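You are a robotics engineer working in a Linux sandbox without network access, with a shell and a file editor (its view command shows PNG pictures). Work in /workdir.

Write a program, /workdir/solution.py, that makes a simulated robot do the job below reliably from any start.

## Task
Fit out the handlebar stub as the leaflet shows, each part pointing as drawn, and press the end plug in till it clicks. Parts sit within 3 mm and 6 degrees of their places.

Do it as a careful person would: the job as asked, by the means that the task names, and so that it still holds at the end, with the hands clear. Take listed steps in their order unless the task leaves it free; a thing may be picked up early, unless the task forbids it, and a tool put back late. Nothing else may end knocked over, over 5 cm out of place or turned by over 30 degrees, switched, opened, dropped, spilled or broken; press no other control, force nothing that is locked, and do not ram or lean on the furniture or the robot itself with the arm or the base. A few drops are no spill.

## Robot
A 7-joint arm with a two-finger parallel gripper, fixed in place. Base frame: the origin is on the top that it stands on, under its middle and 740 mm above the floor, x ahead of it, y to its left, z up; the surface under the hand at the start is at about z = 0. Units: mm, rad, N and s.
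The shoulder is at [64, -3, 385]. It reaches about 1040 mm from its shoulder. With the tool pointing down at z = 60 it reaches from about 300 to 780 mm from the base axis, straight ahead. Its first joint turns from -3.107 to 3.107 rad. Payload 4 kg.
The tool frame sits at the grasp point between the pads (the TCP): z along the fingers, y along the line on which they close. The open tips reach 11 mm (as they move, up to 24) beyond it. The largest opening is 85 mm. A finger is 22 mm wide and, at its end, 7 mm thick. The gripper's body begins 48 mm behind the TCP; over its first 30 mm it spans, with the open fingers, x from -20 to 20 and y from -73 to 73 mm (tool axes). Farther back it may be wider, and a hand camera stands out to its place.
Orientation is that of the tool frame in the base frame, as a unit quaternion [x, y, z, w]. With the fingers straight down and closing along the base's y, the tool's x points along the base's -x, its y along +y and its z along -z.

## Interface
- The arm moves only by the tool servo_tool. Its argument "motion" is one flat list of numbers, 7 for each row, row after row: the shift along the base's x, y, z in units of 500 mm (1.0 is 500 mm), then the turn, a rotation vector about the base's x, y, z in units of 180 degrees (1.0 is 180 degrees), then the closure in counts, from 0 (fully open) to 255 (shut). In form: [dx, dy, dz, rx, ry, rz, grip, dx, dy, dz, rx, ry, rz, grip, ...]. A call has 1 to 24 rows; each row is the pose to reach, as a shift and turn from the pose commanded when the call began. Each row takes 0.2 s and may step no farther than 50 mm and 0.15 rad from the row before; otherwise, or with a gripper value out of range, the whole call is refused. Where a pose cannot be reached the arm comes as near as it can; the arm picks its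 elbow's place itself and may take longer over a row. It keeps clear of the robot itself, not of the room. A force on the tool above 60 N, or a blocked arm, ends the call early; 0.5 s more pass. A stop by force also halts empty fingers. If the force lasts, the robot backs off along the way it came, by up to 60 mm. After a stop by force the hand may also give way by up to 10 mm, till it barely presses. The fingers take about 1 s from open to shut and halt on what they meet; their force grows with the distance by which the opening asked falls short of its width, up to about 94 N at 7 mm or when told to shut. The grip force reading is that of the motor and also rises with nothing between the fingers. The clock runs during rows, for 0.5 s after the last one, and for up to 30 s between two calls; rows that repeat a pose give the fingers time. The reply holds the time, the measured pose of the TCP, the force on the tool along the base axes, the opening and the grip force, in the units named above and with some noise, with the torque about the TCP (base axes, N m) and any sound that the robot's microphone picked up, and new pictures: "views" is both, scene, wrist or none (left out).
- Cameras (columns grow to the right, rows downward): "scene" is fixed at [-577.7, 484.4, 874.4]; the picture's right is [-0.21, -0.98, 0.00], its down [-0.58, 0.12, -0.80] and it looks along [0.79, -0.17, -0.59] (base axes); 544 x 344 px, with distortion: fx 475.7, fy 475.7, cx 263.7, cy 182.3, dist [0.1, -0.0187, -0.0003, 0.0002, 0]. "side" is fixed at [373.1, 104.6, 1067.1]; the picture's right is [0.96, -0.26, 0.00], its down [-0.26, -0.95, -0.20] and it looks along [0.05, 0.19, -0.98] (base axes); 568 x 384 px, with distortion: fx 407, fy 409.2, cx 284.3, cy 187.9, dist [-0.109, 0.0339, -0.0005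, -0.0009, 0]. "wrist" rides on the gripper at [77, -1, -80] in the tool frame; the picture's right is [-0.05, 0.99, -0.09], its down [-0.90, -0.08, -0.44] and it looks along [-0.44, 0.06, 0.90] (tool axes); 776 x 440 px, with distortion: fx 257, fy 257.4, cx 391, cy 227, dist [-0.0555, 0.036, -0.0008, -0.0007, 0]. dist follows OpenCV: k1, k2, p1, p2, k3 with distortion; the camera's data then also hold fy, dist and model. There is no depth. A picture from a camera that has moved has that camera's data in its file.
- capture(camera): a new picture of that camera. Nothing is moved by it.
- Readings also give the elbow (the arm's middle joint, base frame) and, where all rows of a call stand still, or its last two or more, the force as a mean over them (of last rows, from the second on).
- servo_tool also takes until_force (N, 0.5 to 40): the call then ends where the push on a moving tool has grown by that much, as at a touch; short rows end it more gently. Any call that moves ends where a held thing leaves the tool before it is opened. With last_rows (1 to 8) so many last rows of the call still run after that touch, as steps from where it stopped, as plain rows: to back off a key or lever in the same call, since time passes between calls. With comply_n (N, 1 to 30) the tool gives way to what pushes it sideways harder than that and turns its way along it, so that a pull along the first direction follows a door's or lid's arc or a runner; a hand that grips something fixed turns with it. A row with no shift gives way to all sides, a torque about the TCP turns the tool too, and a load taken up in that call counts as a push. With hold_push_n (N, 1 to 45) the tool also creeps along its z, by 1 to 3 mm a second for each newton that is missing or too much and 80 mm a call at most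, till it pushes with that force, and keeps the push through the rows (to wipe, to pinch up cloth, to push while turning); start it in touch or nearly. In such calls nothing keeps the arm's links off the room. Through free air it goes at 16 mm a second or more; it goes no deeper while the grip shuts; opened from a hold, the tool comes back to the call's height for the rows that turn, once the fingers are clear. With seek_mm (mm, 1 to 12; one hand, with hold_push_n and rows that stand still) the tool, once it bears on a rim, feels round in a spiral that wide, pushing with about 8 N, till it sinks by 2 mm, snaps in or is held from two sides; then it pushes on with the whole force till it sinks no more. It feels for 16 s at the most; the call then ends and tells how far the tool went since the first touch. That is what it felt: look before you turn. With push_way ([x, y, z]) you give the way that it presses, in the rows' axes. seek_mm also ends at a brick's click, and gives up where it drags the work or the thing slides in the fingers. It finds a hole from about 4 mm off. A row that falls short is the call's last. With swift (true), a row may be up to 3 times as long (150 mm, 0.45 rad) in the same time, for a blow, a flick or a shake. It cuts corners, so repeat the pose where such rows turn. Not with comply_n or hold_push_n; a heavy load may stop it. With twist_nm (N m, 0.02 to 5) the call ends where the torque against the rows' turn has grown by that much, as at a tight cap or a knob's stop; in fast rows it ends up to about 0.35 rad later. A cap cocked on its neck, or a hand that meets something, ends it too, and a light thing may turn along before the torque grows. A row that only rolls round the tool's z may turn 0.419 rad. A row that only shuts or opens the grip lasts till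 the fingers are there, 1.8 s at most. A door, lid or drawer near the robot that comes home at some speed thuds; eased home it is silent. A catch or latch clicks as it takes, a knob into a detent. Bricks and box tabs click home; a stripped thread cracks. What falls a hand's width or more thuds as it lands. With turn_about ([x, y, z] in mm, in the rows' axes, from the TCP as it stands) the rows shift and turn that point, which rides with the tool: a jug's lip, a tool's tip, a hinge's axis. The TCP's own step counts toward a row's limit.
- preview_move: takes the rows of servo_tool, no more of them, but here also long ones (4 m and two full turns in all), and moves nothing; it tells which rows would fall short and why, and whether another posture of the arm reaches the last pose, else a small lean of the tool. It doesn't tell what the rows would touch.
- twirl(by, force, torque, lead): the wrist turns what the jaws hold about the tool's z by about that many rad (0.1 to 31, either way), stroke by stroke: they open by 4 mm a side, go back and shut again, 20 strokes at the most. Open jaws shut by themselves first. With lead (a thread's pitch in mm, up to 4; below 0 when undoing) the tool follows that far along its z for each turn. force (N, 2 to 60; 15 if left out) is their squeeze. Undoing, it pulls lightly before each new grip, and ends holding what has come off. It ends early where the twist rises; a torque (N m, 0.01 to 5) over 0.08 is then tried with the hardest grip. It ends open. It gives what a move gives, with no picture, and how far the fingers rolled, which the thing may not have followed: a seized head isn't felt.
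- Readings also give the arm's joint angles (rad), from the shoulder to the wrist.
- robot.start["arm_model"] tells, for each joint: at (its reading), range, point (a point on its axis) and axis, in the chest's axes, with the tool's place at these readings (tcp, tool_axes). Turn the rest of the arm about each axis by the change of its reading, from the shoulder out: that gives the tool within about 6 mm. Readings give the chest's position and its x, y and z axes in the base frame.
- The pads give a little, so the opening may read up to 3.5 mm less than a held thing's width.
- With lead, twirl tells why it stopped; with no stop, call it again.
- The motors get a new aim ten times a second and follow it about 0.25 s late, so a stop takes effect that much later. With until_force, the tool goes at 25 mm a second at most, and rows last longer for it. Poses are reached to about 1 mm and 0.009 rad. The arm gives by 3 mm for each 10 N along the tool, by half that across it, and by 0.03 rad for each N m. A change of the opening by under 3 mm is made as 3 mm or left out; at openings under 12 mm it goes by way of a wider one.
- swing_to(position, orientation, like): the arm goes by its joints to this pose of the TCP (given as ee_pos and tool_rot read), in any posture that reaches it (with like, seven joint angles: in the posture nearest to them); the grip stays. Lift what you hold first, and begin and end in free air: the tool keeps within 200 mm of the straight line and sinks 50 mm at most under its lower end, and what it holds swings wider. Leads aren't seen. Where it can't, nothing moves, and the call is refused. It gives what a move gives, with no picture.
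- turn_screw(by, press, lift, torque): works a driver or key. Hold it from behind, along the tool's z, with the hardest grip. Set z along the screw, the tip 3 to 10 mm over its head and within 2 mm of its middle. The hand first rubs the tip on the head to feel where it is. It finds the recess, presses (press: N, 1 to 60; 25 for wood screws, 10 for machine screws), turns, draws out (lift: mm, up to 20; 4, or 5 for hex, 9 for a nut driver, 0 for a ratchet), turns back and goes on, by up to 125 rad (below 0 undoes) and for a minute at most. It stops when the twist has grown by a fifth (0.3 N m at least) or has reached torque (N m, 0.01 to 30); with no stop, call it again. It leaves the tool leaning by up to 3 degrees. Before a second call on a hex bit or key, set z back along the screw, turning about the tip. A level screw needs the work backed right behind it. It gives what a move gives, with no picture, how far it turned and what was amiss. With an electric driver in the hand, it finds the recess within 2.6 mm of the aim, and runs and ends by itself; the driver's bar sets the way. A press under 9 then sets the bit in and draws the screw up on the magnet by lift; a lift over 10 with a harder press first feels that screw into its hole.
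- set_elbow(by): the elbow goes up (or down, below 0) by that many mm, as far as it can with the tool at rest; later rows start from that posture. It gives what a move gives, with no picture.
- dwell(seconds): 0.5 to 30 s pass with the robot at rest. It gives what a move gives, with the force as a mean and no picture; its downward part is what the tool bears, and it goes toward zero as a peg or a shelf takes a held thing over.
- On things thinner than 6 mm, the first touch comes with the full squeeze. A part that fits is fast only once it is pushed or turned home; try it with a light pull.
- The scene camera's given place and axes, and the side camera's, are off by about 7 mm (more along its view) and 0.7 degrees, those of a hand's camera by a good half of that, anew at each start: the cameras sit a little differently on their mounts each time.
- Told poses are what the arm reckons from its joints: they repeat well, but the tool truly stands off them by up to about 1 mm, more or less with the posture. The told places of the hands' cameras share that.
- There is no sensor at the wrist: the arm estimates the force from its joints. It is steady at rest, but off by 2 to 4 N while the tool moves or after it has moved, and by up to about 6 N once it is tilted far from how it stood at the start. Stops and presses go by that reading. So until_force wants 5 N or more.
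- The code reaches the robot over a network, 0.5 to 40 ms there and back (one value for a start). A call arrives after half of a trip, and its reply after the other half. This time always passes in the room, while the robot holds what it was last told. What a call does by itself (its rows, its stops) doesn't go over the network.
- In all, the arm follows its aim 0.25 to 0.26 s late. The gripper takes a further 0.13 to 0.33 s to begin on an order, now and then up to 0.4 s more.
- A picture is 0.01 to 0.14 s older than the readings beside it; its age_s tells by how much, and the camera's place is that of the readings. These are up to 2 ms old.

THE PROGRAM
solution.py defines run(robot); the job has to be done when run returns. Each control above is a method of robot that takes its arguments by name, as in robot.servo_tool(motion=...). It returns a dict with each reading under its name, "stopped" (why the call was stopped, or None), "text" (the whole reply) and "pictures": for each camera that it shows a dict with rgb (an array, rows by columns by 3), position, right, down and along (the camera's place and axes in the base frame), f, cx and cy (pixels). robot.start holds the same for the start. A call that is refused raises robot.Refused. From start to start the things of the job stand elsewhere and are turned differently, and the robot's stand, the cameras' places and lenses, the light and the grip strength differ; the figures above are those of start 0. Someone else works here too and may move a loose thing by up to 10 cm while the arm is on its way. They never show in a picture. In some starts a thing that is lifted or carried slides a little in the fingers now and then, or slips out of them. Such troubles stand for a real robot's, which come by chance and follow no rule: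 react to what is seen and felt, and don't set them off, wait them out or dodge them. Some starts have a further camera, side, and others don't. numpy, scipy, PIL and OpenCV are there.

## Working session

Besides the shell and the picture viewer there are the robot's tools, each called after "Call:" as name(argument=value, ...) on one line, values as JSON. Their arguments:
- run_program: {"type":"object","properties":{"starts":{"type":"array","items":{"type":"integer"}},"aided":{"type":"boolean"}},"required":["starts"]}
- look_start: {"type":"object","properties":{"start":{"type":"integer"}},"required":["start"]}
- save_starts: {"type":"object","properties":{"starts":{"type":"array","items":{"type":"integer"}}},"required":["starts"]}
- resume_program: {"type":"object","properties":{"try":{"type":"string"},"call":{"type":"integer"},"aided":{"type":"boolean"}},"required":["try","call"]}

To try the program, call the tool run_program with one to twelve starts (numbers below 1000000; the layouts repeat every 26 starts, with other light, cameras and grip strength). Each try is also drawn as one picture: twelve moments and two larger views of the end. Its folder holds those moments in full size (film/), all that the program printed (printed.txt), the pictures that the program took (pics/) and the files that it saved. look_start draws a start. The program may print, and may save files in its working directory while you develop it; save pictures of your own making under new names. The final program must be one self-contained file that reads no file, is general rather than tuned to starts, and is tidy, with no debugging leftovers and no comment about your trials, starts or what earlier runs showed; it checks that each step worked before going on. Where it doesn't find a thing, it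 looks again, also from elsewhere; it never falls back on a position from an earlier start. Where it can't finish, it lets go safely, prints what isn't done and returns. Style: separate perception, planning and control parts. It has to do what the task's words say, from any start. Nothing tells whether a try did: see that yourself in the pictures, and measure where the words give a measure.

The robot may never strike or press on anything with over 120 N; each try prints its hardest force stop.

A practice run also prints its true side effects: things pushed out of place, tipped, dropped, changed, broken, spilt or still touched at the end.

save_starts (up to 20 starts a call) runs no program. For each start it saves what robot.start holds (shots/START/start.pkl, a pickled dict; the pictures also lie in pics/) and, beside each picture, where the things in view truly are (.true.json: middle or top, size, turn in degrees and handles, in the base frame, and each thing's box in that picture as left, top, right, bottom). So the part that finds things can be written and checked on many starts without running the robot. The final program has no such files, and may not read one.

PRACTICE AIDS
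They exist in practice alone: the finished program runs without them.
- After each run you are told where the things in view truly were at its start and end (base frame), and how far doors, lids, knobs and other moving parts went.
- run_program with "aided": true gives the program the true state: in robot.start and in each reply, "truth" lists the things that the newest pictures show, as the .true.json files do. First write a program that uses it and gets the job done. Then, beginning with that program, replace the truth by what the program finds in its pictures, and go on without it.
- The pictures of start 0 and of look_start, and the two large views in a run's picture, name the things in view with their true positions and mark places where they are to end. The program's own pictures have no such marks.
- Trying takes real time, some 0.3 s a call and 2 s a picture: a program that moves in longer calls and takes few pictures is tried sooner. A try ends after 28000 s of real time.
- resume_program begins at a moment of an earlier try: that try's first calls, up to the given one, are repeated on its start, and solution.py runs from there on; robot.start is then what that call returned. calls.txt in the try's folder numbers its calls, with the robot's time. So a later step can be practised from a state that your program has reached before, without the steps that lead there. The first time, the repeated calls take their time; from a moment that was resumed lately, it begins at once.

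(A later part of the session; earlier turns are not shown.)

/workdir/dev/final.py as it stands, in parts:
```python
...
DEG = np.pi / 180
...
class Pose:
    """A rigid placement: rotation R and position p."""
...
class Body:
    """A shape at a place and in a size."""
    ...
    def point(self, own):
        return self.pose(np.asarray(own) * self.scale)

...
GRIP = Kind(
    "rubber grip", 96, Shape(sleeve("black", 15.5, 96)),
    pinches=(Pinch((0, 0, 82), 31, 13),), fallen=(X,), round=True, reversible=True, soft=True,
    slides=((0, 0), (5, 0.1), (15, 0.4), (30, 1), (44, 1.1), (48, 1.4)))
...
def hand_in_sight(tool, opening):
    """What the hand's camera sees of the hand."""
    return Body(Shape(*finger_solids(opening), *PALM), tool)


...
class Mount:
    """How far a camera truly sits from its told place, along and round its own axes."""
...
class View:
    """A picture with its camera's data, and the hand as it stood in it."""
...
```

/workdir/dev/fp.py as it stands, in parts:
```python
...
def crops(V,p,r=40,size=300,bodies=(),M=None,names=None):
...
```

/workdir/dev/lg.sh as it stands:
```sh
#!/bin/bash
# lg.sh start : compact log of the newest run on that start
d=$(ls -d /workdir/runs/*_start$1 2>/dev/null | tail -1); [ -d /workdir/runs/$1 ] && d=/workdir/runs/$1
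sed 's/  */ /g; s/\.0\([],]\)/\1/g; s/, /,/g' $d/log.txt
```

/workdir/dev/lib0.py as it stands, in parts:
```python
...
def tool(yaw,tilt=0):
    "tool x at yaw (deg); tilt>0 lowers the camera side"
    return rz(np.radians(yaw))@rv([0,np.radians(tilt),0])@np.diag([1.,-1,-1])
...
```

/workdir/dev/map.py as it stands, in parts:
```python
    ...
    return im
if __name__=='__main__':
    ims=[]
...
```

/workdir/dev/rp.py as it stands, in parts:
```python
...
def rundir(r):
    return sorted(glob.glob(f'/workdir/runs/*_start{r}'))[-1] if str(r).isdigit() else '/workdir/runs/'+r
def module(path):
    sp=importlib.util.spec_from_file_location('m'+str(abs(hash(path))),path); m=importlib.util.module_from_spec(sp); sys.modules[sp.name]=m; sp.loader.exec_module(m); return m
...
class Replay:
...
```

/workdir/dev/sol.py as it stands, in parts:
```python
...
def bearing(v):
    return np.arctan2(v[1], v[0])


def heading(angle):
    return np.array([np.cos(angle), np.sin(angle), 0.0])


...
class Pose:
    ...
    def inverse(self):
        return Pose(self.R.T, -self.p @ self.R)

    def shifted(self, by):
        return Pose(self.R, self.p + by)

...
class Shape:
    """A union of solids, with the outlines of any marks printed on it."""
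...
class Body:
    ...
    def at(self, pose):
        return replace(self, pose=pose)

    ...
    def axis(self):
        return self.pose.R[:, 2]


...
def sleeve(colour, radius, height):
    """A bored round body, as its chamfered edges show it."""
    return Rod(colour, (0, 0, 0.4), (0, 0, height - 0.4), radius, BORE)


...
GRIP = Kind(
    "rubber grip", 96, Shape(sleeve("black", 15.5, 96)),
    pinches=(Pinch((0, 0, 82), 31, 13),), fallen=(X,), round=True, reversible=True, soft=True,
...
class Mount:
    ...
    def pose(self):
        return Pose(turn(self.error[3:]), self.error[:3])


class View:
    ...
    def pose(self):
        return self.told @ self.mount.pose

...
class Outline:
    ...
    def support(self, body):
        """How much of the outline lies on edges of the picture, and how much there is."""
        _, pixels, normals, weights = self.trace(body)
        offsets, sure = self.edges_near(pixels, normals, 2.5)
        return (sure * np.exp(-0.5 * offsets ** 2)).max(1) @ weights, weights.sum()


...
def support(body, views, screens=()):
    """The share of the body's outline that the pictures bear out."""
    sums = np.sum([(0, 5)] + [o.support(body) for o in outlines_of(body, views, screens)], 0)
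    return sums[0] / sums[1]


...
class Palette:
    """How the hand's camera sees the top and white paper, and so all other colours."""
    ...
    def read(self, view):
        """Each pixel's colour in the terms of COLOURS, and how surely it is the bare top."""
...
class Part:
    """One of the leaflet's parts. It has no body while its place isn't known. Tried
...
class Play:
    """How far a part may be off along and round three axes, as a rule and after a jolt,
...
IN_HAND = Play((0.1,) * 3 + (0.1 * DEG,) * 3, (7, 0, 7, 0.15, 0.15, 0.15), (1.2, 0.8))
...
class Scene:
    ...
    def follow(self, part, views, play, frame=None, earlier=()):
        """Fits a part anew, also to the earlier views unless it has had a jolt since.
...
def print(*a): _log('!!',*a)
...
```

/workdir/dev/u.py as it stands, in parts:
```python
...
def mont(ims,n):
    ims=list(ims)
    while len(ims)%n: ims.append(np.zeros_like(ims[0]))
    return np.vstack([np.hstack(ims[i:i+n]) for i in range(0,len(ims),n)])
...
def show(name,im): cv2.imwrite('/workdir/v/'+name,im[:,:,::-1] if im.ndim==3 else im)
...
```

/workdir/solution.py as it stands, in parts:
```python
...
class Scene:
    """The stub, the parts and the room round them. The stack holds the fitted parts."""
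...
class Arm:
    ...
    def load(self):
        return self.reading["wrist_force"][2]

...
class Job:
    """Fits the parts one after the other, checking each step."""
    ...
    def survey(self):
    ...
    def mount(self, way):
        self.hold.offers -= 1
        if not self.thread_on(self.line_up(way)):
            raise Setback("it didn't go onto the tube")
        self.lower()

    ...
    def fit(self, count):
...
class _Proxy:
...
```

```bash
cd /workdir; dev/lg.sh 088_start77 | sed -n '/^scene/p;/PLAN rubber/,/PLAN lock/p' | grep -v "swing\|follow top" | sed 's/servo //; s/rubber grip//' | cut -c1-150 | awk 'NR<3||NR>12' | head -130
```

```text
scene [319,281.3,-1.6] yaw 1.7 up [0,0,1] 0.965 top 197.6 mount [-1.8,-1.4,-0.8] 24s
PLAN  stub [[-1,-12,101] w6 lean 45 open 15 n2 c0.20 at [316,165,-2] tilt 0] [[-1,-12,101] w6 lean 45 open 15 n2 c1.30 at [319,281,114] tilt 0] 2.6s
 #221 577s 3r [0,0,0] -> [311.7,151.6,110.3] F [-4,1,4] w 4.1 21.5 
 #222 578s 1r [0,0,0] -> [311.7,151.6,110.3] F [-4,1,4] w 4.1 21.8 PIC 
 follow hand  d [-0.3,-0.9,-0.4] rot [-0,1,0] sup 0.32>0.70 | err [-0.9,1.4,-0.6] yaw 0.0 tilt 1/0
 route (26,[324,329,333,334,334,334,334,334,334,334]) 0.0s
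 #223 584s 24r [1.8,15.1,219.3] -> [313.5,167.4,328.5] F [-3,1,0] w 4.1 21.7 
 #224 589s 24r [5,45.4,6.2] -> [318.9,212.8,334.7] F [-1,-1,-1] w 4.1 22.0 
 #225 595s 24r [5,45.4,0] -> [323.4,257.7,334.4] F [-0,-1,-1] w 4.1 22.1 
 #226 598s 15r [4,35.9,0] -> [327,293.6,334.3] F [-0,-2,-2] w 4.1 22.0 
 #227 599s 1r [0,0,-4.6] -> [327.2,293.9,329.4] F [-1,-2,0] w 4.1 22.1 
 #228 600s 1r [0,0,0] -> [327.2,293.8,329.8] F [-1,-2,0] w 4.1 21.7 PIC 
 follow hand  d [0.5,2.8,1] rot [-1.2,1.3,1.2] sup 0.16>0.65 | err [1.1,-2.4,-0.2] yaw 0.0 tilt 3/2
 tube [0.25,0.03,0]
 #229 601s 3r [0.3,5.1,-16.1] -> [327.7,299.2,313.5] F [-0,-1,1] w 4.1 21.6 
 #230 602s 1r [0,0,0] -> [327.9,299.1,313.8] F [-0,-1,1] w 4.1 21.8 PIC 
 follow hand  d [0.4,-0.4,-0.2] rot [-0.1,0.4,0] sup 0.57>0.69 | err [0.7,-3,-0.5] yaw 0.0 tilt 1/2
 tube [0.21,0.05,-0]
 #231 604s 2r [0.4,0.6,-1] -> [327.7,299.3,312.5] F [-1,-2,-0] w 4.1 22.0 
 rim 308.7 end [328.4,299.1,225.2]
 #232 607s 15r [0,0,-11.5] 9 -> [328.4,299.5,301.2] F [-0,-1,0] w 3.7 22.0 
 #233 608s 1r [0,0,0] -> [328.4,299.6,301.5] F [-0,-1,0] w 3.7 22.1 PIC 
 follow hand  d [-0.8,0.3,1.2] rot [-0,-0.5,0] sup 0.56>0.68 | err [0.6,-3,-0.8] yaw 0.0 tilt 0/3
 #234 610s 19r [0,0,-72.7] 12 -> [329.3,299.3,298.2] F [-2,-3,-2] w 3.7 21.7 touch 
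 #235 611s 18r [-0.9,-0.2,-69.7] 12 -> [329.2,299.2,298.2] F [-1,-2,-0] w 3.7 22.8 touch 
 #236 611s 1r [0,0,0] -> [328.7,298.8,298.1] F [1,-2,0] w 3.7 22.5 PIC 
 follow hand  d [0.7,-0.7,-0.9] rot [0.2,0.6,-0.3] sup 0.52>0.69 | err [0.7,-3.4,-0.1] yaw 0.0 tilt 0/3
 #237 613s 1r [-0.7,-0.5,-0.1] -> [328.3,298.6,298.2] F [2,-3,1] w 3.7 22.3 
 #238 615s 8r [0,0,-5] -> [328.3,298.1,297.7] F [2,-5,11] w 4.1 22.4 
 #239 617s 8r [0,0,-7] -> [328.7,297.5,294.2] F [1,-6,19] w 5.5 23.6 
 #240 618s 17r [0,0,-65.9] 12 -> [327.7,298.2,294.7] F [0,-4,2] w 5.2 23.5 touch 
 #241 619s 17r [1,-0.7,-66.4] 12 -> [328.4,297.9,296.1] F [2,-5,3] w 4.1 22.1 touch 
 #242 620s 1r [0,0,0] -> [328.4,298,296.1] F [3,-4,3] w 4.1 22.1 PIC 
 follow hand  d [0.3,-0,-1.1] rot [0.1,0.6,-0.1] sup 0.62>0.69 | err [0.6,-2.7,-0.6] yaw 0.0 tilt 0/2
 #243 621s 1r [-0.1,0.4,-0] -> [328.5,298,296] F [3,-4,3] w 4.1 22.4 
 #244 623s 8r [0,0,-5] -> [328.7,297.6,295.4] F [2,-7,13] w 4.4 22.7 
 #245 626s 8r [0,0,-7] -> [328.4,297.5,291.9] F [0,-6,21] w 5.9 24.6 
 #246 627s 16r [0,0,-63.7] 12 -> [328.6,297.2,291.9] F [1,-3,2] w 5.9 24.2 touch 
 #247 628s 17r [-0.2,0.3,-63.7] 12 -> [328,297.5,291.9] F [2,-4,2] w 5.9 24.0 touch 
 #248 628s 1r [0,0,0] -> [327.7,297.5,292] F [2,-4,1] w 5.9 24.8 PIC 
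 follow hand  d [-1.5,0.4,-2.3] rot [0.1,0.3,-0.1] sup 0.34>0.67 | err [0.6,-2.7,-0.1] yaw 0.0 tilt 0/2
 #249 630s 1r [-0.3,0.5,0] -> [327.4,297.8,292] F [1,-5,1] w 5.9 24.6 
 #250 632s 8r [0,0,-5] -> [329,296.8,292.5] F [2,-8,14] w 5.2 23.3 
 #251 634s 8r [0,0,-7] -> [329.9,296.5,290] F [3,-8,23] w 5.9 24.3 
 #252 635s 16r [0,0,-61.8] 12 -> [330.8,296.8,290.6] F [0,-1,5] w 5.2 23.7 touch 
 #253 636s 17r [-0.9,-0.3,-62.4] 12 -> [331.2,296.8,290.6] F [-0,-2,2] w 5.2 23.3 touch 
 #254 637s 1r [0,0,0] -> [331.2,296.8,290.6] F [-0,-2,1] w 5.2 23.1 PIC 
 follow hand  d [2.2,-4.2,-2.2] rot [1.5,1.4,-1.8] sup 0.18>0.67 | err [0.8,-2.8,-0.6] yaw 0.0 tilt 2/2
 #255 639s 3r [-2.1,0.5,0.2] -> [329.3,297.1,291] F [1,-4,1] w 5.2 23.1 
 #256 641s 8r [0,0,-5] -> [328.7,297.2,289] F [0,-4,8] w 4.1 22.2 
 #257 643s 8r [0,0,-7] -> [328.5,296.1,286.6] F [0,-7,16] w 4.4 22.9 
!! Step 5,: it stuck on the tube.
 #258 645s 7r [0,0,92.1] -> [328.7,297.6,371.2] F [-0,-1,-1] w 3.7 21.9 
 #259 646s 2r [-0.2,-1.5,7.5] -> [328.4,295.6,378.5] F [0,-1,-1] w 3.7 21.0 
 set_down [[3,-13,100] w6 lean 50 open 15 n2 c0.40 at [649,209,-2] tilt 0]
 #261 651s 1r [0,0,0] -> [652.7,227.5,375.7] F [-2,-2,-0] w 3.7 21.5 PIC 
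 follow hand  d [2.1,2.5,3.7] rot [-1.1,-0.9,1.2] sup 0.16>0.78 | err [1.1,-1.9,0.4] yaw 0.0 tilt 2/3
 #262 654s 9r [0.7,0,-215.1] -> [653.7,228.3,160.8] F [0,-1,0] w 3.7 21.4 
 #263 657s 12r [0,0,-47] 10 -> [653.3,227.4,113.3] F [-1,-0,-0] w 3.7 21.7 
 #264 660s 10r [0,0,-4] 6 -> [654.6,228.4,112.4] F [-0,-1,4] w 3.7 21.3 
 #265 662s 8r [-1.1,-0.5,-2.6] 6 -> [654.1,227.7,112.3] F [-0,-1,7] w 3.7 21.4 
 #266 664s 3r [0,0,0] -> [653.9,227.8,112.2] F [-1,-0,0] w 15.9 0.1 
 #267 668s 18r [-0.2,0.1,267.5] -> [652.1,228,374.7] F [-1,-2,-2] w 15.9 0.0 
 #268 668s 1r [1.8,-0.2,5.1] -> [654,227.3,380] F [-0,-2,-1] w 15.9 0.1 
PLAN  stub [[-1,0,103] w6 lean 45 open 15 n2 c0.20 at [649,209,-2] tilt 0] [[-1,0,103] w6 lean 45 open 15 n2 c1.30 at [319,281,114] tilt 0] 1.3s
 #270 672s 3r [0,0,0] -> [644.5,217.4,380.4] F [-1,-2,-1] w 0.0 20.9 
 #271 674s 4r [0,0,-68.9] -> [644.5,217.2,311.3] F [-1,-1,1] w 0.0 21.0 
 #272 674s 1r [0,0,0] -> [644.3,217.2,311.3] F [-1,-1,1] w 0.0 21.5 PIC 
 #273 676s 5r [-0.5,-0.3,-100] -> [644.1,216.8,211] F [-0,-1,0] w 0.0 20.9 
 #274 677s 1r [0,0,0] -> [644.1,216.8,211.7] F [-0,-1,0] w 0.0 21.0 PIC 
 #275 681s 16r [0.4,-0.3,-60.1] 10 -> [644,216.5,151.1] F [-0,-2,1] w 0.0 20.0 
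 #276 682s 1r [0,0,0] -> [643.9,216.5,151.2] F [-0,-2,1] w 0.0 20.9 PIC 
 #277 685s 10r [0.2,0.1,-39.8] 10 -> [644.8,216.2,111.7] F [-0,-2,-0] w 0.0 21.2 
 #278 686s 1r [0,0,0] -> [644.8,216.2,111.6] F [-0,-2,-0] w 0.0 21.4 PIC 
 #279 688s 3r [0,0,0] -> [644.8,216.4,112] F [-0,-2,0] w 12.9 0.0 
 #280 688s 1r [0,0,0] -> [644.8,216.4,112] F [-0,-2,0] w 12.9 0.1 PIC 
 follow hand  d [-0.4,0.2,-1.2] rot [-0,1.3,0] sup 0.59>0.75 | err [0.6,-1.5,-0] yaw 0.0 tilt 1/0
 #281 691s 6r [0,0,10.1] -> [644.6,216.7,121.6] F [-0,-1,-2] w 12.9 0.0 
 route (30,[189,197,209,221,233,262,267,332,332,332,332]) 0.0s
 #282 696s 24r [-192.4,43,145.3] -> [452.1,260,267.2] F [-1,-1,-1] w 12.9 0.0 
 #283 700s 16r [-135.8,30.4,65] -> [315.7,290.3,332] F [1,-2,-2] w 12.9 0.1 
 #284 700s 1r [0,0,0.4] -> [316.2,290.2,331.9] F [1,-2,-2] w 12.9 0.0 
 #285 701s 1r [0,0,0] -> [316.2,290.2,331.9] F [1,-2,-2] w 12.9 0.1 PIC 
 follow hand  d [-0.3,0,0.3] rot [-0,1.1,0] sup 0.60>0.68 | err [0.3,-2.1,-0.1] yaw 0.0 tilt 2/0
 tube [0.13,-0.07,0.02]
 #286 703s 3r [-1.1,3.8,-18.1] -> [315.3,294,314.1] F [0,-1,-0] w 12.9 0.0 
 #287 704s 1r [0,0,0] -> [315.1,293.9,313.9] F [-0,-2,0] w 12.9 0.1 PIC 
 follow hand  d [0.5,0.1,0.2] rot [0,0.5,-0] sup 0.66>0.71 | err [1.2,-2.6,-0.2] yaw 0.0 tilt 1/2
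 tube [0.18,0.08,0]
 #288 705s 2r [-0.3,0.8,-0.7] -> [315.2,295,313.4] F [-0,-2,-1] w 12.9 0.1 
 rim 309.5 end [315,294.7,226]
 #289 708s 15r [0,0,-11.5] 9 -> [315.3,294.8,301.9] F [-0,-1,0] w 12.9 0.1 
 #290 709s 1r [0,0,0] -> [315.4,294.8,302] F [-0,-1,0] w 12.9 0.1 PIC 
 follow hand  d [-1.1,-0.1,0.7] rot [0.1,-0.7,-0.1] sup 0.60>0.72 | err [0.7,-3,0.4] yaw 0.0 tilt 0/3
 #291 711s 19r [0,0,-72.9] 12 -> [315.4,294.9,298.4] F [0,-2,2] w 13.3 0.1 touch 
 #292 712s 18r [-0.4,-0.2,-69.4] 12 -> [315.5,295,298.1] F [-0,-2,1] w 13.3 0.1 touch 
 #293 713s 1r [0,0,0] -> [315.6,294.9,298.2] F [-0,-2,0] w 13.3 0.0 PIC 
 follow hand  d [-0.6,-0.3,1.4] rot [0.3,0.3,-0.3] sup 0.53>0.63 | err [1.5,-4.7,-1.8] yaw 0.0 tilt 1/3
 #294 714s 1r [-0.2,-0.7,0.2] -> [314.5,293.7,298.5] F [0,-1,-0] w 13.3 0.0 
 #295 716s 8r [0,0,-5] -> [315.5,293.5,294.5] F [1,-3,3] w 13.3 0.1 
 #296 718s 8r [0,0,-7] -> [315.4,292.9,292] F [1,-4,14] w 13.3 0.1 
 #297 720s 16r [0,0,-62.9] 12 -> [315.4,293.1,292.3] F [1,-3,3] w 13.3 0.0 touch 
 #298 721s 17r [0,-0.2,-63.2] 12 -> [315.2,293,292.1] F [0,-3,2] w 12.9 0.1 touch 
 #299 722s 1r [0,0,0] -> [315.6,293.3,292.1] F [1,-4,1] w 12.9 0.1 PIC 
 follow hand  d [1,-0.5,-1.3] rot [0,1.3,-0] sup 0.50>0.70 | err [1.1,-4.8,-1.8] yaw 0.0 tilt 1/2
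 #300 723s 2r [0,1.1,-0.1] -> [315.5,293.5,292.3] F [2,-5,0] w 12.9 0.0 
 #301 725s 8r [0,0,-5] -> [316.1,294.3,291.5] F [0,-4,11] w 12.9 0.0 
 #302 727s 8r [0,0,-7] -> [316.6,294.1,291] F [0,-7,25] w 12.9 0.1 
 #303 728s 16r [0,0,-62] 12 -> [315.9,294,291.7] F [0,-3,3] w 12.9 0.0 touch 
 #304 729s 17r [0.7,0.1,-62.7] 12 -> [316,293.9,291.2] F [0,-2,2] w 12.9 0.2 touch 
 #305 730s 1r [0,0,0] -> [315.4,293.8,291.4] F [1,-4,1] w 12.9 0.3 PIC 
 follow hand  d [0.7,0,-0.4] rot [-0.1,0.5,0.2] sup 0.62>0.69 | err [1.1,-4.5,-1.6] yaw 0.0 tilt 1/2
 #306 732s 2r [-0.4,0.7,0.1] -> [315.7,294.4,291.6] F [1,-5,1] w 12.9 0.0 
 #307 734s 8r [0,0,-5] -> [316.2,294,290.9] F [2,-7,11] w 13.3 0.1 
 #308 736s 8r [0,0,-7] -> [316.3,293.9,290.4] F [1,-8,25] w 13.3 0.0 
 #309 737s 16r [0,0,-61.4] 12 -> [316.1,294.1,291] F [1,-5,3] w 12.9 0.1 touch 
 #310 738s 16r [0.2,-0.2,-62] 12 -> [316.3,294.2,290.7] F [1,-5,2] w 12.9 0.0 touch 
 #311 739s 1r [0,0,0] -> [316.3,294.2,290.7] F [1,-5,1] w 12.9 0.0 PIC 
 follow hand  d [0.8,-0.4,-0.7] rot [0.1,0.3,-0.1] sup 0.59>0.68 | err [1.3,-4.2,-1.3] yaw 0.0 tilt 0/1
 #312 740s 1r [-0.2,0.5,-0.1] -> [315.7,294.2,290.7] F [1,-7,1] w 14.1 0.0 
 #313 742s 8r [0,0,-5] -> [316.2,294.2,289.7] F [2,-6,11] w 13.3 0.1 
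 #314 744s 8r [0,0,-7] -> [315.9,294.6,289.2] F [0,-6,25] w 13.3 0.0 
!! Step 5,: it stuck on the tube.
 #315 746s 7r [0,0,90.3] -> [314.1,296.3,368.7] F [0,-2,-1] w 12.9 0.0 
 #316 747s 2r [1.8,-1.7,10.8] -> [316.5,294.6,379.1] F [-1,-1,-2] w 12.9 0.1 
 set_down [[6,-0,103] w6 lean 49 open 15 n2 c0.40 at [649,209,-2] tilt 0]
 #318 754s 1r [0,0,0] -> [640.9,223.6,380] F [-0,-2,0] w 12.9 0.1 PIC 
 follow hand  LOST d [0,0,0] rot [0,0,0] sup 0.02>0.02 | err [329.8,-72.9,196.2] yaw 0.0 tilt 0/0
 #319 757s 10r [0,0,-218.9] -> [641.5,224.2,160.2] F [-1,-1,-0] w 12.9 0.1 
 #320 760s 12r [0,0,-47] 10 -> [640.6,223.6,113.5] F [-1,-2,1] w 12.9 0.1 
```

```bash
cd /workdir; cat > dev/gt.py <<'E'
import glob,re,sys,os
for r in sys.argv[1:]:
  for d in sorted(glob.glob(f'/workdir/runs/{r}*')):
    out=[]; on=False
    for l in open(d+'/log.txt'):
        if l.startswith('scene'): sc=l.split('top')[0].split()[-1]
        if l.startswith('PLAN'):
            on='rubber grip stub' in l
            if on: m=re.search(r'\[\[(.*?), (.*?), .*? lean (\S+)',l); out.append('\n   '+(('out' if abs(float(m[1]))+abs(float(m[2]))<8 else 'wall')+m[3] if m else 'pinch'))
        m=re.search(r'follow hand rubber grip (LOST)? d (\[.*?\]) rot (\[.*?\]) sup (\S+).*tilt (\S+)',l)
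        if on and m: out.append(f"{eval(m[3])[1]}:{m[5]}"+(m[1] or ''))
        if on and re.search(r'8r \[-?0.0, -?0.0, -7.0\]',l): out.append('W')
        if on and l.startswith('!!'): out.append('!'+l.split(': ')[-1].split()[1])
    print(os.path.basename(d),sc,*out)
E
python dev/gt.py 078_ 081_ 083_ 084_ 088_
```

```text
078_start52 0.95 
   pinch W W
078_start61 0.923 
   pinch !slipped 
   pinch !didn't 
   pinch !didn't !slipped 
   pinch !didn't 
   pinch !didn't 
   pinch !slipped 
   pinch !didn't 
   pinch !didn't 
   pinch !didn't 
   pinch W
078_start66 0.932 
   pinch !didn't 
   pinch !didn't 
   pinch !didn't 
   pinch W
078_start67 0.964 
   wall45 -0.2:0/0 0.6:3/4 0.1:0/1 0.6:1/2
081_start61 0.923 
   out45 0.1:0/0 -0.3:0/0 -0.0:0/0 0.5:1/0
081_start66 0.931 
   out45 1.4:1/2 -0.9:1/2 -0.2:0/1 -0.4:1/0
081_start69 0.915 
   out45 0.8:1/0 -0.0:1/0 0.2:0/1 -0.2:0/2
081_start74 0.943 
   out45 1.0:1/1 0.0:1/0LOST !isn't 0.0:0/0LOST 
   out45 1.0:1/1 0.0:1/0LOST !isn't 0.0:0/0LOST 
   out45 0.6:1/1 -0.2:1/1 0.2:1/1 0.1:2/2 !didn't 0.0:0/90LOST !isn't 0.0:0/90LOST 
   out45 -0.1:0/0 0.2:0/1 0.1:0/1 -0.4:1/1
083_start31 1.019 
   wall45 0.0:1/1 -0.5:1/0 -0.0:0/0 0.4:1/0
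083_start35 0.92 
   out45 0.6:1/0 0.2:1/0 -0.1:0/1 -0.3:0/1
083_start37 0.956 
   out45 0.5:0/0 -1.2:1/1 -0.2:0/0 -0.6:1/1
083_start74 0.944 
   out45 0.9:1/0 0.7:2/0 0.4:0/2 -0.1:0/3
084_start26 0.947 
   out45 -0.2:0/0 1.1:1/1 0.5:1/1 -0.6:0/2 -0.5:1/1 W
084_start33 1.026 
   wall45 0.5:1/1 -0.4:0/1 -0.1:0/1 -0.5:0/1 -0.5:1/1 W
084_start40 0.932 
   out45 0.9:1/0 -0.0:1/1 0.1:0/1 -0.2:0/1 0.1:0/1 W
084_start43 0.911 
   out45 1.0:1/0 0.6:2/0 0.4:1/1 -0.0:0/2
088_start77 0.965 
   wall45 1.0:1/0 1.3:3/2 0.4:1/2 -0.5:0/3 0.6:0/3 W 0.6:0/2 W 0.3:0/2 W 1.4:2/2 W !stuck -0.9:2/3 
   out45 1.3:1/0 1.1:2/0 0.5:1/2 -0.7:0/3 0.3:1/3 W 1.3:1/2 W 0.5:1/2 W 0.3:0/1 W !stuck 0.0:0/0LOST !wasn't
088_start79 1.026 
   wall45 0.5:1/0 0.6:2/2 0.5:1/2 0.2:0/3 0.1:0/3 W 1.2:1/2 !slipped
088_start81 1.069 
   wall45 0.7:1/1 0.2:1/1 0.1:0/1 -0.1:0/1 0.1:0/1 W
088_start82 0.989 
   wall45 1.0:1/1 !slipped 
   out45 1.2:1/180 0.9:2/180 0.4:0/178 0.2:0/178 0.2:1/178 W 1.3:1/179 W
```

```bash
cd /workdir/dev; cat > t102.py <<'E'
"""cache the grip's follow calls of recorded tries"""
from rp import *
import os
for r in sys.argv[1:]:
    d=rundir(r); M=module(d+'/solution.py'); rec=pickle.load(open(d+'/rec.pkl','rb')); out=[]
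    R=Replay(rec,1e9); job=M.Job(M._Proxy(R)); g=M.Scene.follow
    P=lambda p:(p.R,p.p)
    def f(s,part,views,play,frame=None,**k):
        b0=part.body; ok=g(s,part,views,play,frame,**k)
        if len(s.stack)>4: raise End
        if part.kind is M.GRIP and play in (M.BY_BORE,M.STANDING):
            T=[t for t in rec[R.i][2].get('truth',[]) if 'grip' in t['name']]
            out.append(dict(n=R.i,held=play is M.BY_BORE,pic=rec[R.i][2]['pictures']['wrist'],mount=job.arm.mount.error.copy(),tool=P(job.arm.pose),opening=job.arm.opening,
                b0=P(b0.pose),b1=P(part.body.pose),scale=b0.scale,truth=T and T[0],outward=job.way.grasp.outward,nominal=P(job.way.grasp.tool),
                others=[('stub',P(s.stub.pose))]+[(p.kind.name,P(p.body.pose)) for p in s.parts if p.body and p is not part],palette=(s.palette.top,s.palette.white)))
        return ok
    M.Scene.follow=f
    try:
        job.survey()
        for c in range(1,7): job.fit(c)
    except End: pass
    except AssertionError as e: print('diverged',e)
    pickle.dump(out,open(f'/tmp/g_{os.path.basename(d)}.pkl','wb')); print(r,len(out),flush=True)
E
(timeout 570 python t102.py 088_start77 088_start79 083_start74 084_start43 081_start69 084_start33 > /tmp/o1 2>&1 &  timeout 570 python t102.py 088_start81 084_start26 083_start31 078_start67 081_start66 084_start40 > /tmp/o2 2>&1; wait); cat /tmp/o1 /tmp/o2
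```

```text
088_start77 26
088_start79 10
083_start74 8
084_start43 8
081_start69 8
088_start81 9
084_start26 9
083_start31 8
Traceback (most recent call last):
  File "/workdir/dev/t102.py", line 20, in <module>
    for c in range(1,7): job.fit(c)
                         ~~~~~~~^^^
  File "/workdir/runs/078_start67/solution.py", line 2628, in fit
    if self.step(count):
       ~~~~~~~~~^^^^^^^
  File "/workdir/runs/078_start67/solution.py", line 2617, in step
    self.carry_out(move)
    ~~~~~~~~~~~~~~^^^^^^
  File "/workdir/runs/078_start67/solution.py", line 2535, in carry_out
    self.take(move)
    ~~~~~~~~~^^^^^^
  File "/workdir/runs/078_start67/solution.py", line 2338, in take
    view = self.approach(part, way)
  File "/workdir/runs/078_start67/solution.py", line 2325, in approach
    if part.body and not scene.follow(part, [view], play, earlier=views) and play is not ON_STUB:
                         ~~~~~~~~~~~~^^^^^^^^^^^^^^^^^^^^^^^^^^^^^^^^^^^
  File "/workdir/dev/t102.py", line 11, in f
    if part.kind is M.GRIP and play in (M.BY_BORE,M.STANDING):
                                        ^^^^^^^^^
AttributeError: module 'm7922394355425521722' has no attribute 'BY_BORE'
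```

```bash
cd /workdir/dev; ls /tmp/g_*; cat > gl.py <<'E'
from fp import *
M=module('/workdir/dev/final.py'); Z=M.Z; DEG=M.DEG
K={k.name:k.shape for k in M.LEAFLET_ORDER}; K['stub']=M.STUB
def load(r):
    L=pickle.load(open(f'/tmp/g_{r}.pkl','rb'))
    for e in L:
        mo=M.Mount(); mo.error=e['mount']; e['tool']=M.Pose(*e['tool'])
        e['view']=M.View(dict(e['pic'],rgb=cv2.imdecode(e['pic']['rgb'],1)),mo,M.hand_in_sight(e['tool'],e['opening']))
        for k in('b0','b1'): e[k]=M.Body(M.GRIP.shape,M.Pose(*e[k]),e['scale'])
        e['others']=[M.Body(K[n],M.Pose(*p),e['scale']) for n,p in e['others']]; e['nominal']=M.Pose(*e['nominal'])
    return L
E
cat > t103.py <<'E'
from gl import *
L=load(sys.argv[1]); ims=[]
for n in map(int,sys.argv[2:]):
    e=min(L,key=lambda e:abs(e['n']-n)); b=e['b1']; v=e['view']
    ims+=crops([v],b.point(70*Z),r=85,size=600,bodies=[b],M=M,names=[e['n']]); print(e['n'],e['truth'])
show('a.jpg',mont(ims,3))
E
python t103.py 088_start77 219 222 228 278 280 287
```

```text
/tmp/g_081_start69.pkl
/tmp/g_083_start31.pkl
/tmp/g_083_start74.pkl
/tmp/g_084_start26.pkl
/tmp/g_084_start43.pkl
/tmp/g_088_start77.pkl
/tmp/g_088_start79.pkl
/tmp/g_088_start81.pkl
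219 {'name': 'rubber grip', 'centre': [316.0, 166.0, 46.0], 'size': [30.0, 30.0, 92.0], 'yaw': 84.0, 'tilt': 0, 'foot_top_z': [-1.0, 92.0]}
222 {'name': 'rubber grip', 'centre': [316.0, 166.0, 46.0], 'size': [30.0, 30.0, 92.0], 'yaw': 85.0, 'tilt': 0, 'foot_top_z': [-1.0, 92.0]}
228 {'name': 'rubber grip', 'centre': [319.0, 282.0, 264.0], 'size': [30.0, 30.0, 92.0], 'yaw': -118.0, 'tilt': 2, 'foot_top_z': [217.0, 311.0]}
278 {'name': 'rubber grip', 'centre': [649.0, 210.0, 46.0], 'size': [30.0, 30.0, 92.0], 'yaw': -136.0, 'tilt': 0, 'foot_top_z': [-1.0, 92.0]}
280 {'name': 'rubber grip', 'centre': [649.0, 210.0, 46.0], 'size': [30.0, 30.0, 92.0], 'yaw': -136.0, 'tilt': 0, 'foot_top_z': [-1.0, 92.0]}
287 {'name': 'rubber grip', 'centre': [318.0, 284.0, 248.0], 'size': [30.0, 30.0, 92.0], 'yaw': -149.0, 'tilt': 2, 'foot_top_z': [201.0, 295.0]}
```

View /workdir/v/a.jpg

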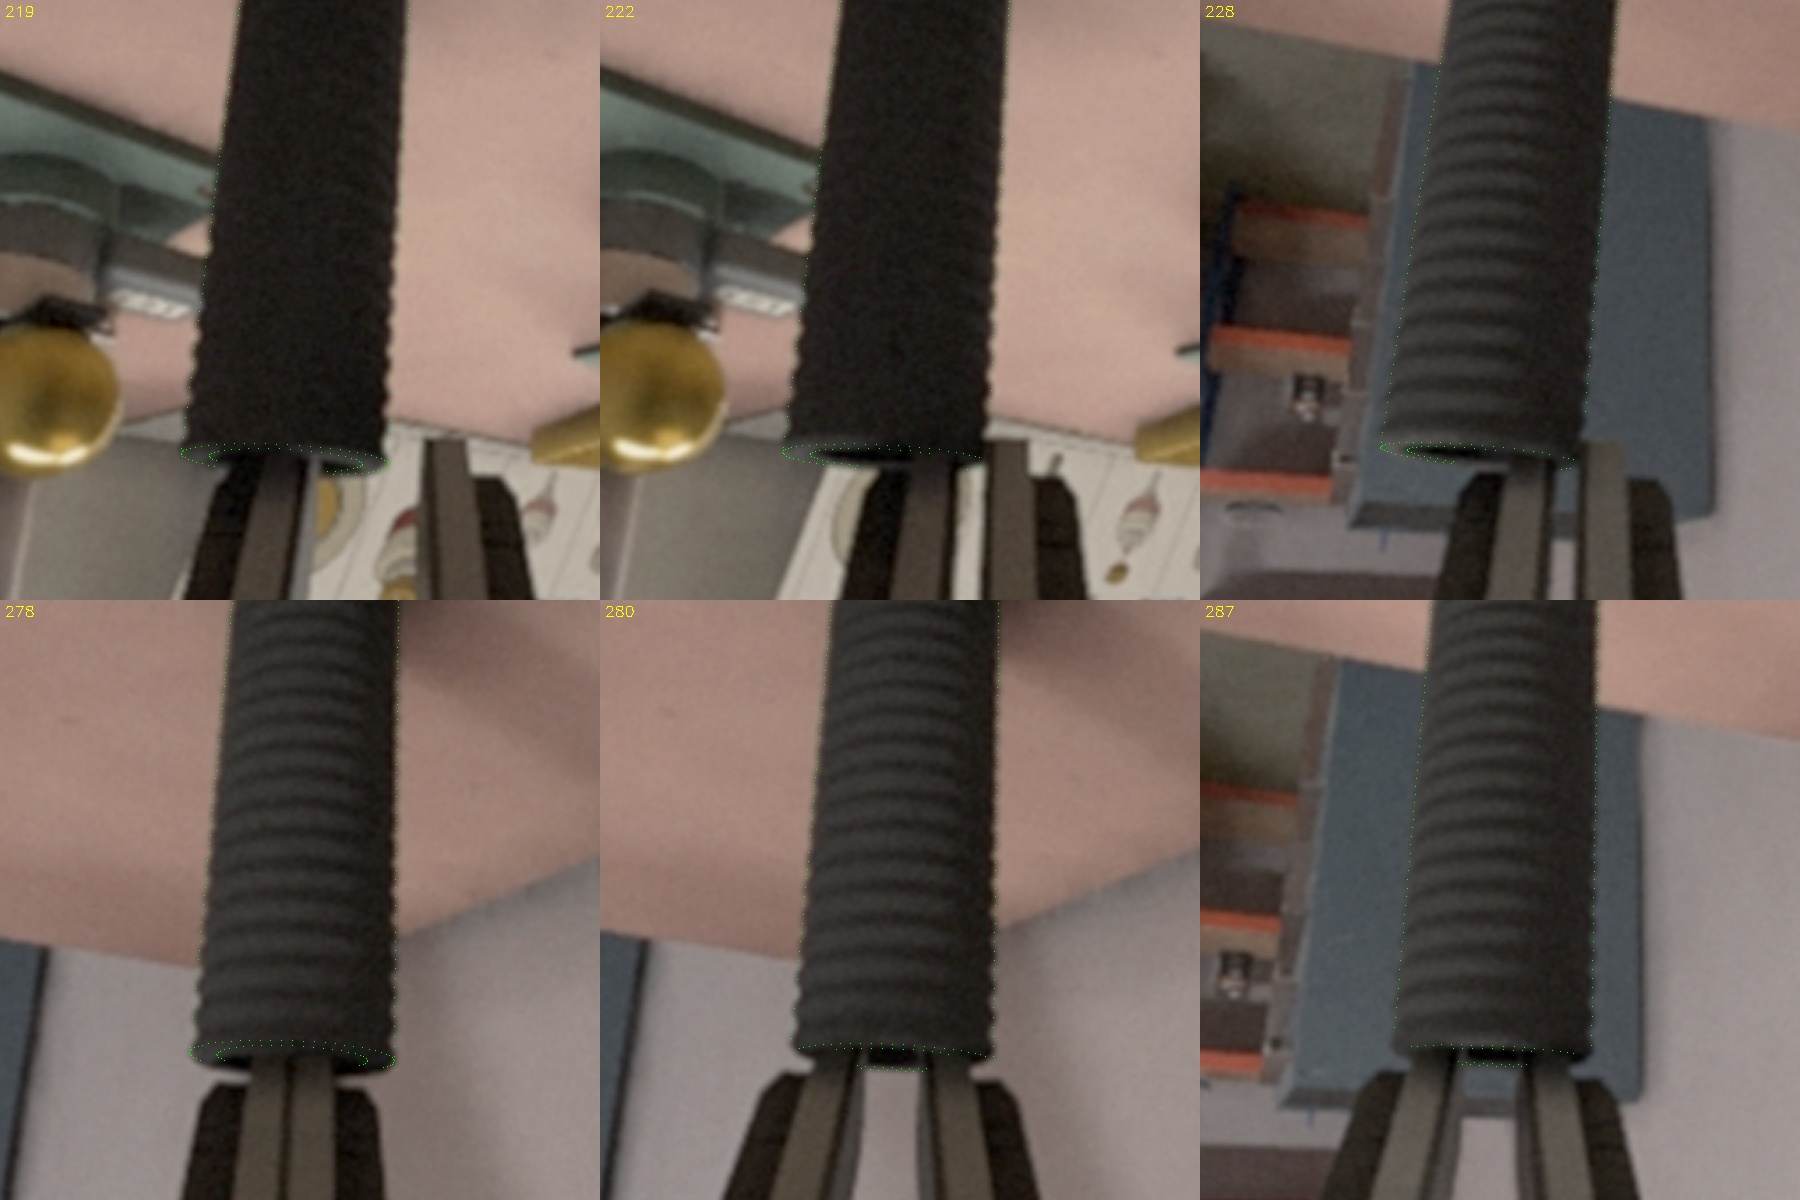

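```bash
cd /workdir/dev; cat > t104.py <<'E'
from gl import *
import os
RUNS=[os.path.basename(f)[2:-4] for f in sorted(glob.glob('/tmp/g_*'))]; D={r:load(r) for r in RUNS}
def test(radius,usual,jolt,verbose=False):
    shape=M.Shape(M.sleeve('black',radius,96)); kind=M.replace(M.GRIP,shape=shape); play=M.Play(usual,jolt,least=0.4); E=[]; S=[]
    for r,L in D.items():
        sc=M.Scene.__new__(M.Scene); sc.palette=M.Palette.__new__(M.Palette); sc.palette.top,sc.palette.white=L[0]['palette']; sc.stack=[]; part=M.Part(kind); prev=None; out=[]
        for e in L:
            sc.stub=e['others'][0]; sc.bodies=lambda but=None:e['others']; tool=e['tool']
            if not e['held']:
                if prev is None or prev['held']: part.body=M.replace(e['b0'],shape=shape); vs=[]; out.append('|')
                sc.follow(part,[e['view']],M.STANDING,earlier=vs); vs.append(e['view']); s0=M.support(part.body,[e['view']],e['others'])
            else:
                if prev['held']: part.body=part.body.at(tool@prev['tool'].inverse()@part.body.pose)
                else: part.body=part.body.at(part.body.pose.shifted(e['b0'].pose.p-prev['b1'].pose.p))
                ok=sc.follow(part,[e['view']],play,tool@M.PAD_MIDDLE); t=e['truth']['tilt']; t=min(t,180-t)
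                if ok:
                    est=np.arccos(part.body.axis[2])/DEG; E.append(est-t); top=(tool@e['nominal'].inverse())(96*e['scale']*Z)
                    s=M.support(part.body,[e['view']],e['others']); S.append(s); h=M.heading(M.bearing(tool.R[:,2]))
                    out.append(f"{est:.1f}/{t}({(part.body.point(96*Z)-top)@h:.1f},{(part.body.pose.p-e['b1'].pose.p)@h:.1f})"+(f"s{s/s0:.2f}" if not prev['held'] else ''))
                else: out.append('LOST')
            prev=e
        if verbose: print('  ',r,*out)
    print(radius,np.round(usual,2),np.round(jolt,2),'rms',np.sqrt(np.mean(np.square(E))).round(2),'max',np.abs(E).max().round(1),'sup',np.mean(S).round(2),np.min(S).round(2),flush=True)
A=(1.5*DEG,)*3; J=M.IN_HAND.jolt
if __name__=='__main__':
  for a in eval(sys.argv[1]): test(*a)
E
(timeout 570 python t104.py "[(15.5,(1.5,.5,1.5)+A,J),(15.2,(1.5,.5,1.5)+A,J,1),(15.05,(1.5,.5,1.5)+A,J)]" > /tmp/o1 2>&1 & timeout 570 python t104.py "[(15.5,(.05,.5,.05)+A,J),(15.2,(.05,.5,.05)+A,J,1),(15.2,(.15,.5,.15)+A,J)]" >/tmp/o2 2>&1; wait); cat /tmp/o1 /tmp/o2
```

```text
15.5 [1.5  0.5  1.5  0.03 0.03 0.03] [7.   0.   7.   0.15 0.15 0.15] rms 1.4 max 2.8 sup 0.72 0.63
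   081_start69 | 0.4/0(-1.6,-0.8)s0.96 0.2/0(-1.5,-0.8) 0.5/1(-1.3,-0.8) 1.1/2(-1.4,-0.8)
   083_start31 | 0.9/1(-1.9,-0.8)s1.05 0.8/0(-2.5,-0.7) 0.2/0(-1.7,-0.5) 0.4/0(-1.7,-0.7)
   083_start74 | 0.4/0(-0.8,-0.7)s1.02 0.9/0(-0.0,-0.7) 0.5/2(0.5,-0.7) 1.2/3(1.0,-0.7)
   084_start26 | 0.7/0(-1.7,-0.9)s1.00 0.5/1(-0.7,-0.9) 0.2/1(-0.4,-0.8) 1.0/2(-0.1,-0.8) 0.6/1(0.2,-2.0)
   084_start43 | 0.4/0(-0.6,-0.7)s1.04 1.1/0(0.6,-0.7) 0.3/1(0.8,-0.7) 1.0/2(0.9,-0.7)
   088_start77 | 0.3/0(-0.3,-0.7)s1.10 2.5/2(2.0,-0.7) 0.2/2(2.6,-0.7) 1.2/3(3.1,-0.7) 0.8/3(3.0,-0.7) 0.4/2(2.8,-0.7) 0.3/2(2.5,-0.7) 1.9/2(1.2,-0.7) 2.1/3(-2.1,-0.7) | 0.7/0(-0.6,-0.7)s1.10 1.3/0(1.2,-0.8) 0.2/2(1.8,-0.7) 1.2/3(2.0,-0.8) 1.3/3(1.8,-2.7) 0.4/2(1.7,-2.5) 0.6/2(2.1,-2.5) 0.1/1(2.5,-2.5) LOST
   088_start79 | 0.3/0(0.4,-0.7)s1.09 1.8/2(1.9,-0.8) 0.2/2(2.9,-0.7) 0.4/3(3.6,-0.7) 0.2/3(4.0,-0.7) 0.6/2(3.6,-0.7)
   088_start81 | 0.9/1(-1.0,-0.9)s1.09 1.0/1(-0.9,-0.9) 0.7/1(-0.7,-0.8) 0.8/1(-0.8,-0.9) 1.0/1(-0.6,-0.9)
15.2 [1.5  0.5  1.5  0.03 0.03 0.03] [7.   0.   7.   0.15 0.15 0.15] rms 1.18 max 2.8 sup 0.71 0.63
15.05 [1.5  0.5  1.5  0.03 0.03 0.03] [7.   0.   7.   0.15 0.15 0.15] rms 0.95 max 2.4 sup 0.69 0.61
15.5 [0.05 0.5  0.05 0.03 0.03 0.03] [7.   0.   7.   0.15 0.15 0.15] rms 0.93 max 3.2 sup 0.66 0.53
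   081_start69 | 0.6/0(-0.6,-0.1)s0.92 0.8/0(-0.7,-1.2) 0.2/1(-0.7,-1.2) 0.4/2(-0.7,-1.3)
   083_start31 | 0.8/1(-0.9,-0.6)s1.05 0.6/0(-1.0,-0.4) 0.4/0(-1.1,-0.6) 0.5/0(-1.2,-0.9)
   083_start74 | 0.2/0(-0.9,-0.4)s1.01 0.3/0(-0.9,-0.6) 1.5/2(-0.9,-0.5) 2.6/3(-0.8,-0.3)
   084_start26 | 0.3/0(-1.0,-0.7)s1.00 0.5/1(-1.0,-0.3) 0.9/1(-1.0,-0.1) 1.9/2(-0.9,-0.2) 2.3/1(-0.9,-0.2)
   084_start43 | 0.2/0(-0.6,-0.4)s1.01 0.3/0(-0.6,-0.7) 1.3/1(-0.6,-0.3) 1.9/2(-0.6,-0.7)
   088_start77 | 0.2/0(-0.6,-0.4)s1.08 2.0/2(-0.3,-0.8) 1.7/2(-0.1,-0.9) 2.9/3(0.1,-1.1) 2.4/3(0.0,-1.0) 2.1/2(0.2,-0.7) 0.8/2(1.7,-0.7) 1.8/2(1.3,-1.4) 2.2/3(-2.2,-0.7) | 0.3/0(-1.1,0.3)s0.99 0.9/0(-1.1,0.5) 2.5/2(-1.1,0.2) 3.9/3(-0.9,0.6) 1.4/3(1.8,-2.7) 0.5/2(1.6,-2.5) 0.7/2(1.5,-2.8) 0.4/1(1.4,-2.9) LOST
   088_start79 | 1.2/0(-0.8,0.1)s1.04 1.8/2(-0.7,-0.4) 2.0/2(-0.6,-0.6) 2.5/3(-0.3,-1.0) 2.4/3(-0.1,-1.0) 1.6/2(-0.5,-1.1)
   088_start81 | 1.0/1(-1.1,-0.4)s1.05 1.3/1(-1.1,0.0) 0.9/1(-0.8,-0.6) 0.8/1(-0.5,-0.7) 0.9/1(-0.3,-0.7)
15.2 [0.05 0.5  0.05 0.03 0.03 0.03] [7.   0.   7.   0.15 0.15 0.15] rms 0.66 max 1.6 sup 0.68 0.58
15.2 [0.15 0.5  0.15 0.03 0.03 0.03] [7.   0.   7.   0.15 0.15 0.15] rms 0.67 max 1.7 sup 0.68 0.59
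```

```bash
cd /workdir/dev; python - <<'E'
s=open('t104.py').read()
s=s.replace("E=[]; S=[]","E=[]; S=[]; O=[]")
s=s.replace("                else: out.append('LOST')","""                    tt=sc.stub.point(M.TUBE_TOP*Z)
                    if part.body.bottom<tt[2]-3 and np.hypot(*(part.body.pose.p-tt)[:2])<6 and prev['b1'].bottom>tt[2]-3: O.append((round(float((part.body.pose.p-tt)@h),1),round(float(est-t),1)))
                else: out.append('LOST')""")
s=s.replace("np.min(S).round(2),flush","np.min(S).round(2),O,np.mean(O,0).round(2),flush")
open('t104.py','w').write(s)
E
(timeout 570 python t104.py "[(15.5,(1.5,.5,1.5)+A,J),(15.5,(.05,.5,.05)+A,J),(15.5,(.05,.5,.05)+A,(0,0,0,.15,.15,.15))]" > /tmp/o1 2>&1 & timeout 570 python t104.py "[(15.2,(.05,.5,.05)+A,J),(15.35,(.05,.5,.05)+A,J),(15.2,(.05,.5,.05)+A,(0,0,0,.15,.15,.15),1)]" >/tmp/o2 2>&1; wait); cat /tmp/o1 /tmp/o2
```

```text
15.5 [1.5  0.5  1.5  0.03 0.03 0.03] [7.   0.   7.   0.15 0.15 0.15] rms 1.4 max 2.8 sup 0.72 0.63 [(0.8, -1.6), (0.5, 0.5), (1.2, -2.7), (0.9, -1.7), (0.7, -1.7), (0.9, -2.5), (0.9, -2.5), (1.0, -2.8), (0.2, -0.9)] [ 0.79 -1.77]
15.5 [0.05 0.5  0.05 0.03 0.03 0.03] [7.   0.   7.   0.15 0.15 0.15] rms 0.93 max 3.2 sup 0.66 0.53 [(0.4, -1.5), (0.4, 0.6), (2.0, -0.2), (1.8, 0.1), (1.2, 0.2), (0.8, -0.1), (2.6, 1.0), (1.1, -0.2), (1.0, 0.1)] [ 1.26 -0.  ]
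15.5 [0.05 0.5  0.05 0.03 0.03 0.03] [0.   0.   0.   0.15 0.15 0.15] rms 0.93 max 3.2 sup 0.65 0.52 [(0.4, -1.5), (0.4, 0.6), (2.0, -0.2), (1.8, 0.1), (1.2, 0.2), (0.8, -0.1), (2.6, 1.0), (1.1, -0.2), (1.0, 0.1)] [ 1.26 -0.  ]
15.2 [0.05 0.5  0.05 0.03 0.03 0.03] [7.   0.   7.   0.15 0.15 0.15] rms 0.66 max 1.6 sup 0.68 0.58 [(-0.5, -1.6), (-0.4, 0.5), (1.0, -0.4), (0.7, -0.1), (-0.1, -0.1), (-0.2, -0.1), (1.4, 0.9), (0.0, -0.5), (-0.5, -0.2)] [ 0.16 -0.18]
15.35 [0.05 0.5  0.05 0.03 0.03 0.03] [7.   0.   7.   0.15 0.15 0.15] rms 0.73 max 1.9 sup 0.68 0.57 [(-0.1, -1.5), (-0.0, 0.5), (1.5, -0.3), (1.2, 0.0), (0.7, 0.1), (0.2, -0.2), (2.0, 1.0), (0.5, -0.4), (0.4, 0.1)] [ 0.71 -0.08]
   081_start69 | 0.6/0(-0.6,-0.1)s0.92 0.8/0(-0.7,-1.2) 0.2/1(-0.7,-1.2) 0.4/2(-0.7,-1.3)
   083_start31 | 0.8/1(-0.9,-0.6)s1.05 0.6/0(-1.0,-0.4) 0.4/0(-1.1,-0.6) 0.5/0(-1.2,-0.9)
   083_start74 | 0.2/0(-0.9,-0.4)s1.01 0.3/0(-0.9,-0.6) 1.5/2(-0.9,-0.5) 2.6/3(-0.8,-0.3)
   084_start26 | 0.3/0(-1.0,-0.7)s1.00 0.5/1(-1.0,-0.3) 0.9/1(-1.0,-0.1) 1.9/2(-0.9,-0.2) 2.3/1(-0.9,-0.2)
   084_start43 | 0.2/0(-0.6,-0.4)s1.01 0.3/0(-0.6,-0.7) 1.3/1(-0.6,-0.3) 1.9/2(-0.6,-0.7)
   088_start77 | 0.2/0(-0.6,-0.4)s1.08 2.0/2(-0.3,-0.8) 1.7/2(-0.1,-0.9) 2.9/3(0.1,-1.1) 2.4/3(0.0,-1.0) 2.1/2(0.2,-0.7) 3.6/2(0.3,2.4) 3.1/2(0.1,1.8) 2.0/3(-3.6,-2.6) | 0.3/0(-1.1,0.3)s0.99 0.9/0(-1.1,0.5) 2.5/2(-1.1,0.2) 3.9/3(-0.9,0.6) 4.9/3(-0.8,0.5) 4.0/2(-1.0,0.6) 4.2/2(-1.1,0.5) 4.0/1(-1.2,0.4) LOST
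   088_start79 | 1.2/0(-0.8,0.1)s1.04 1.8/2(-0.7,-0.4) 2.0/2(-0.6,-0.6) 2.5/3(-0.3,-1.0) 2.4/3(-0.1,-1.0) 1.6/2(-0.5,-1.1)
   088_start81 | 1.0/1(-1.1,-0.4)s1.05 1.3/1(-1.1,0.0) 0.9/1(-0.8,-0.6) 0.8/1(-0.5,-0.7) 0.9/1(-0.3,-0.7)
15.2 [0.05 0.5  0.05 0.03 0.03 0.03] [0.   0.   0.   0.15 0.15 0.15] rms 0.89 max 3.0 sup 0.66 0.5 [(-0.5, -1.6), (-0.4, 0.5), (1.0, -0.4), (0.7, -0.1), (-0.1, -0.1), (-0.2, -0.1), (1.4, 0.9), (0.0, -0.5), (-0.5, -0.2)] [ 0.16 -0.18]
```

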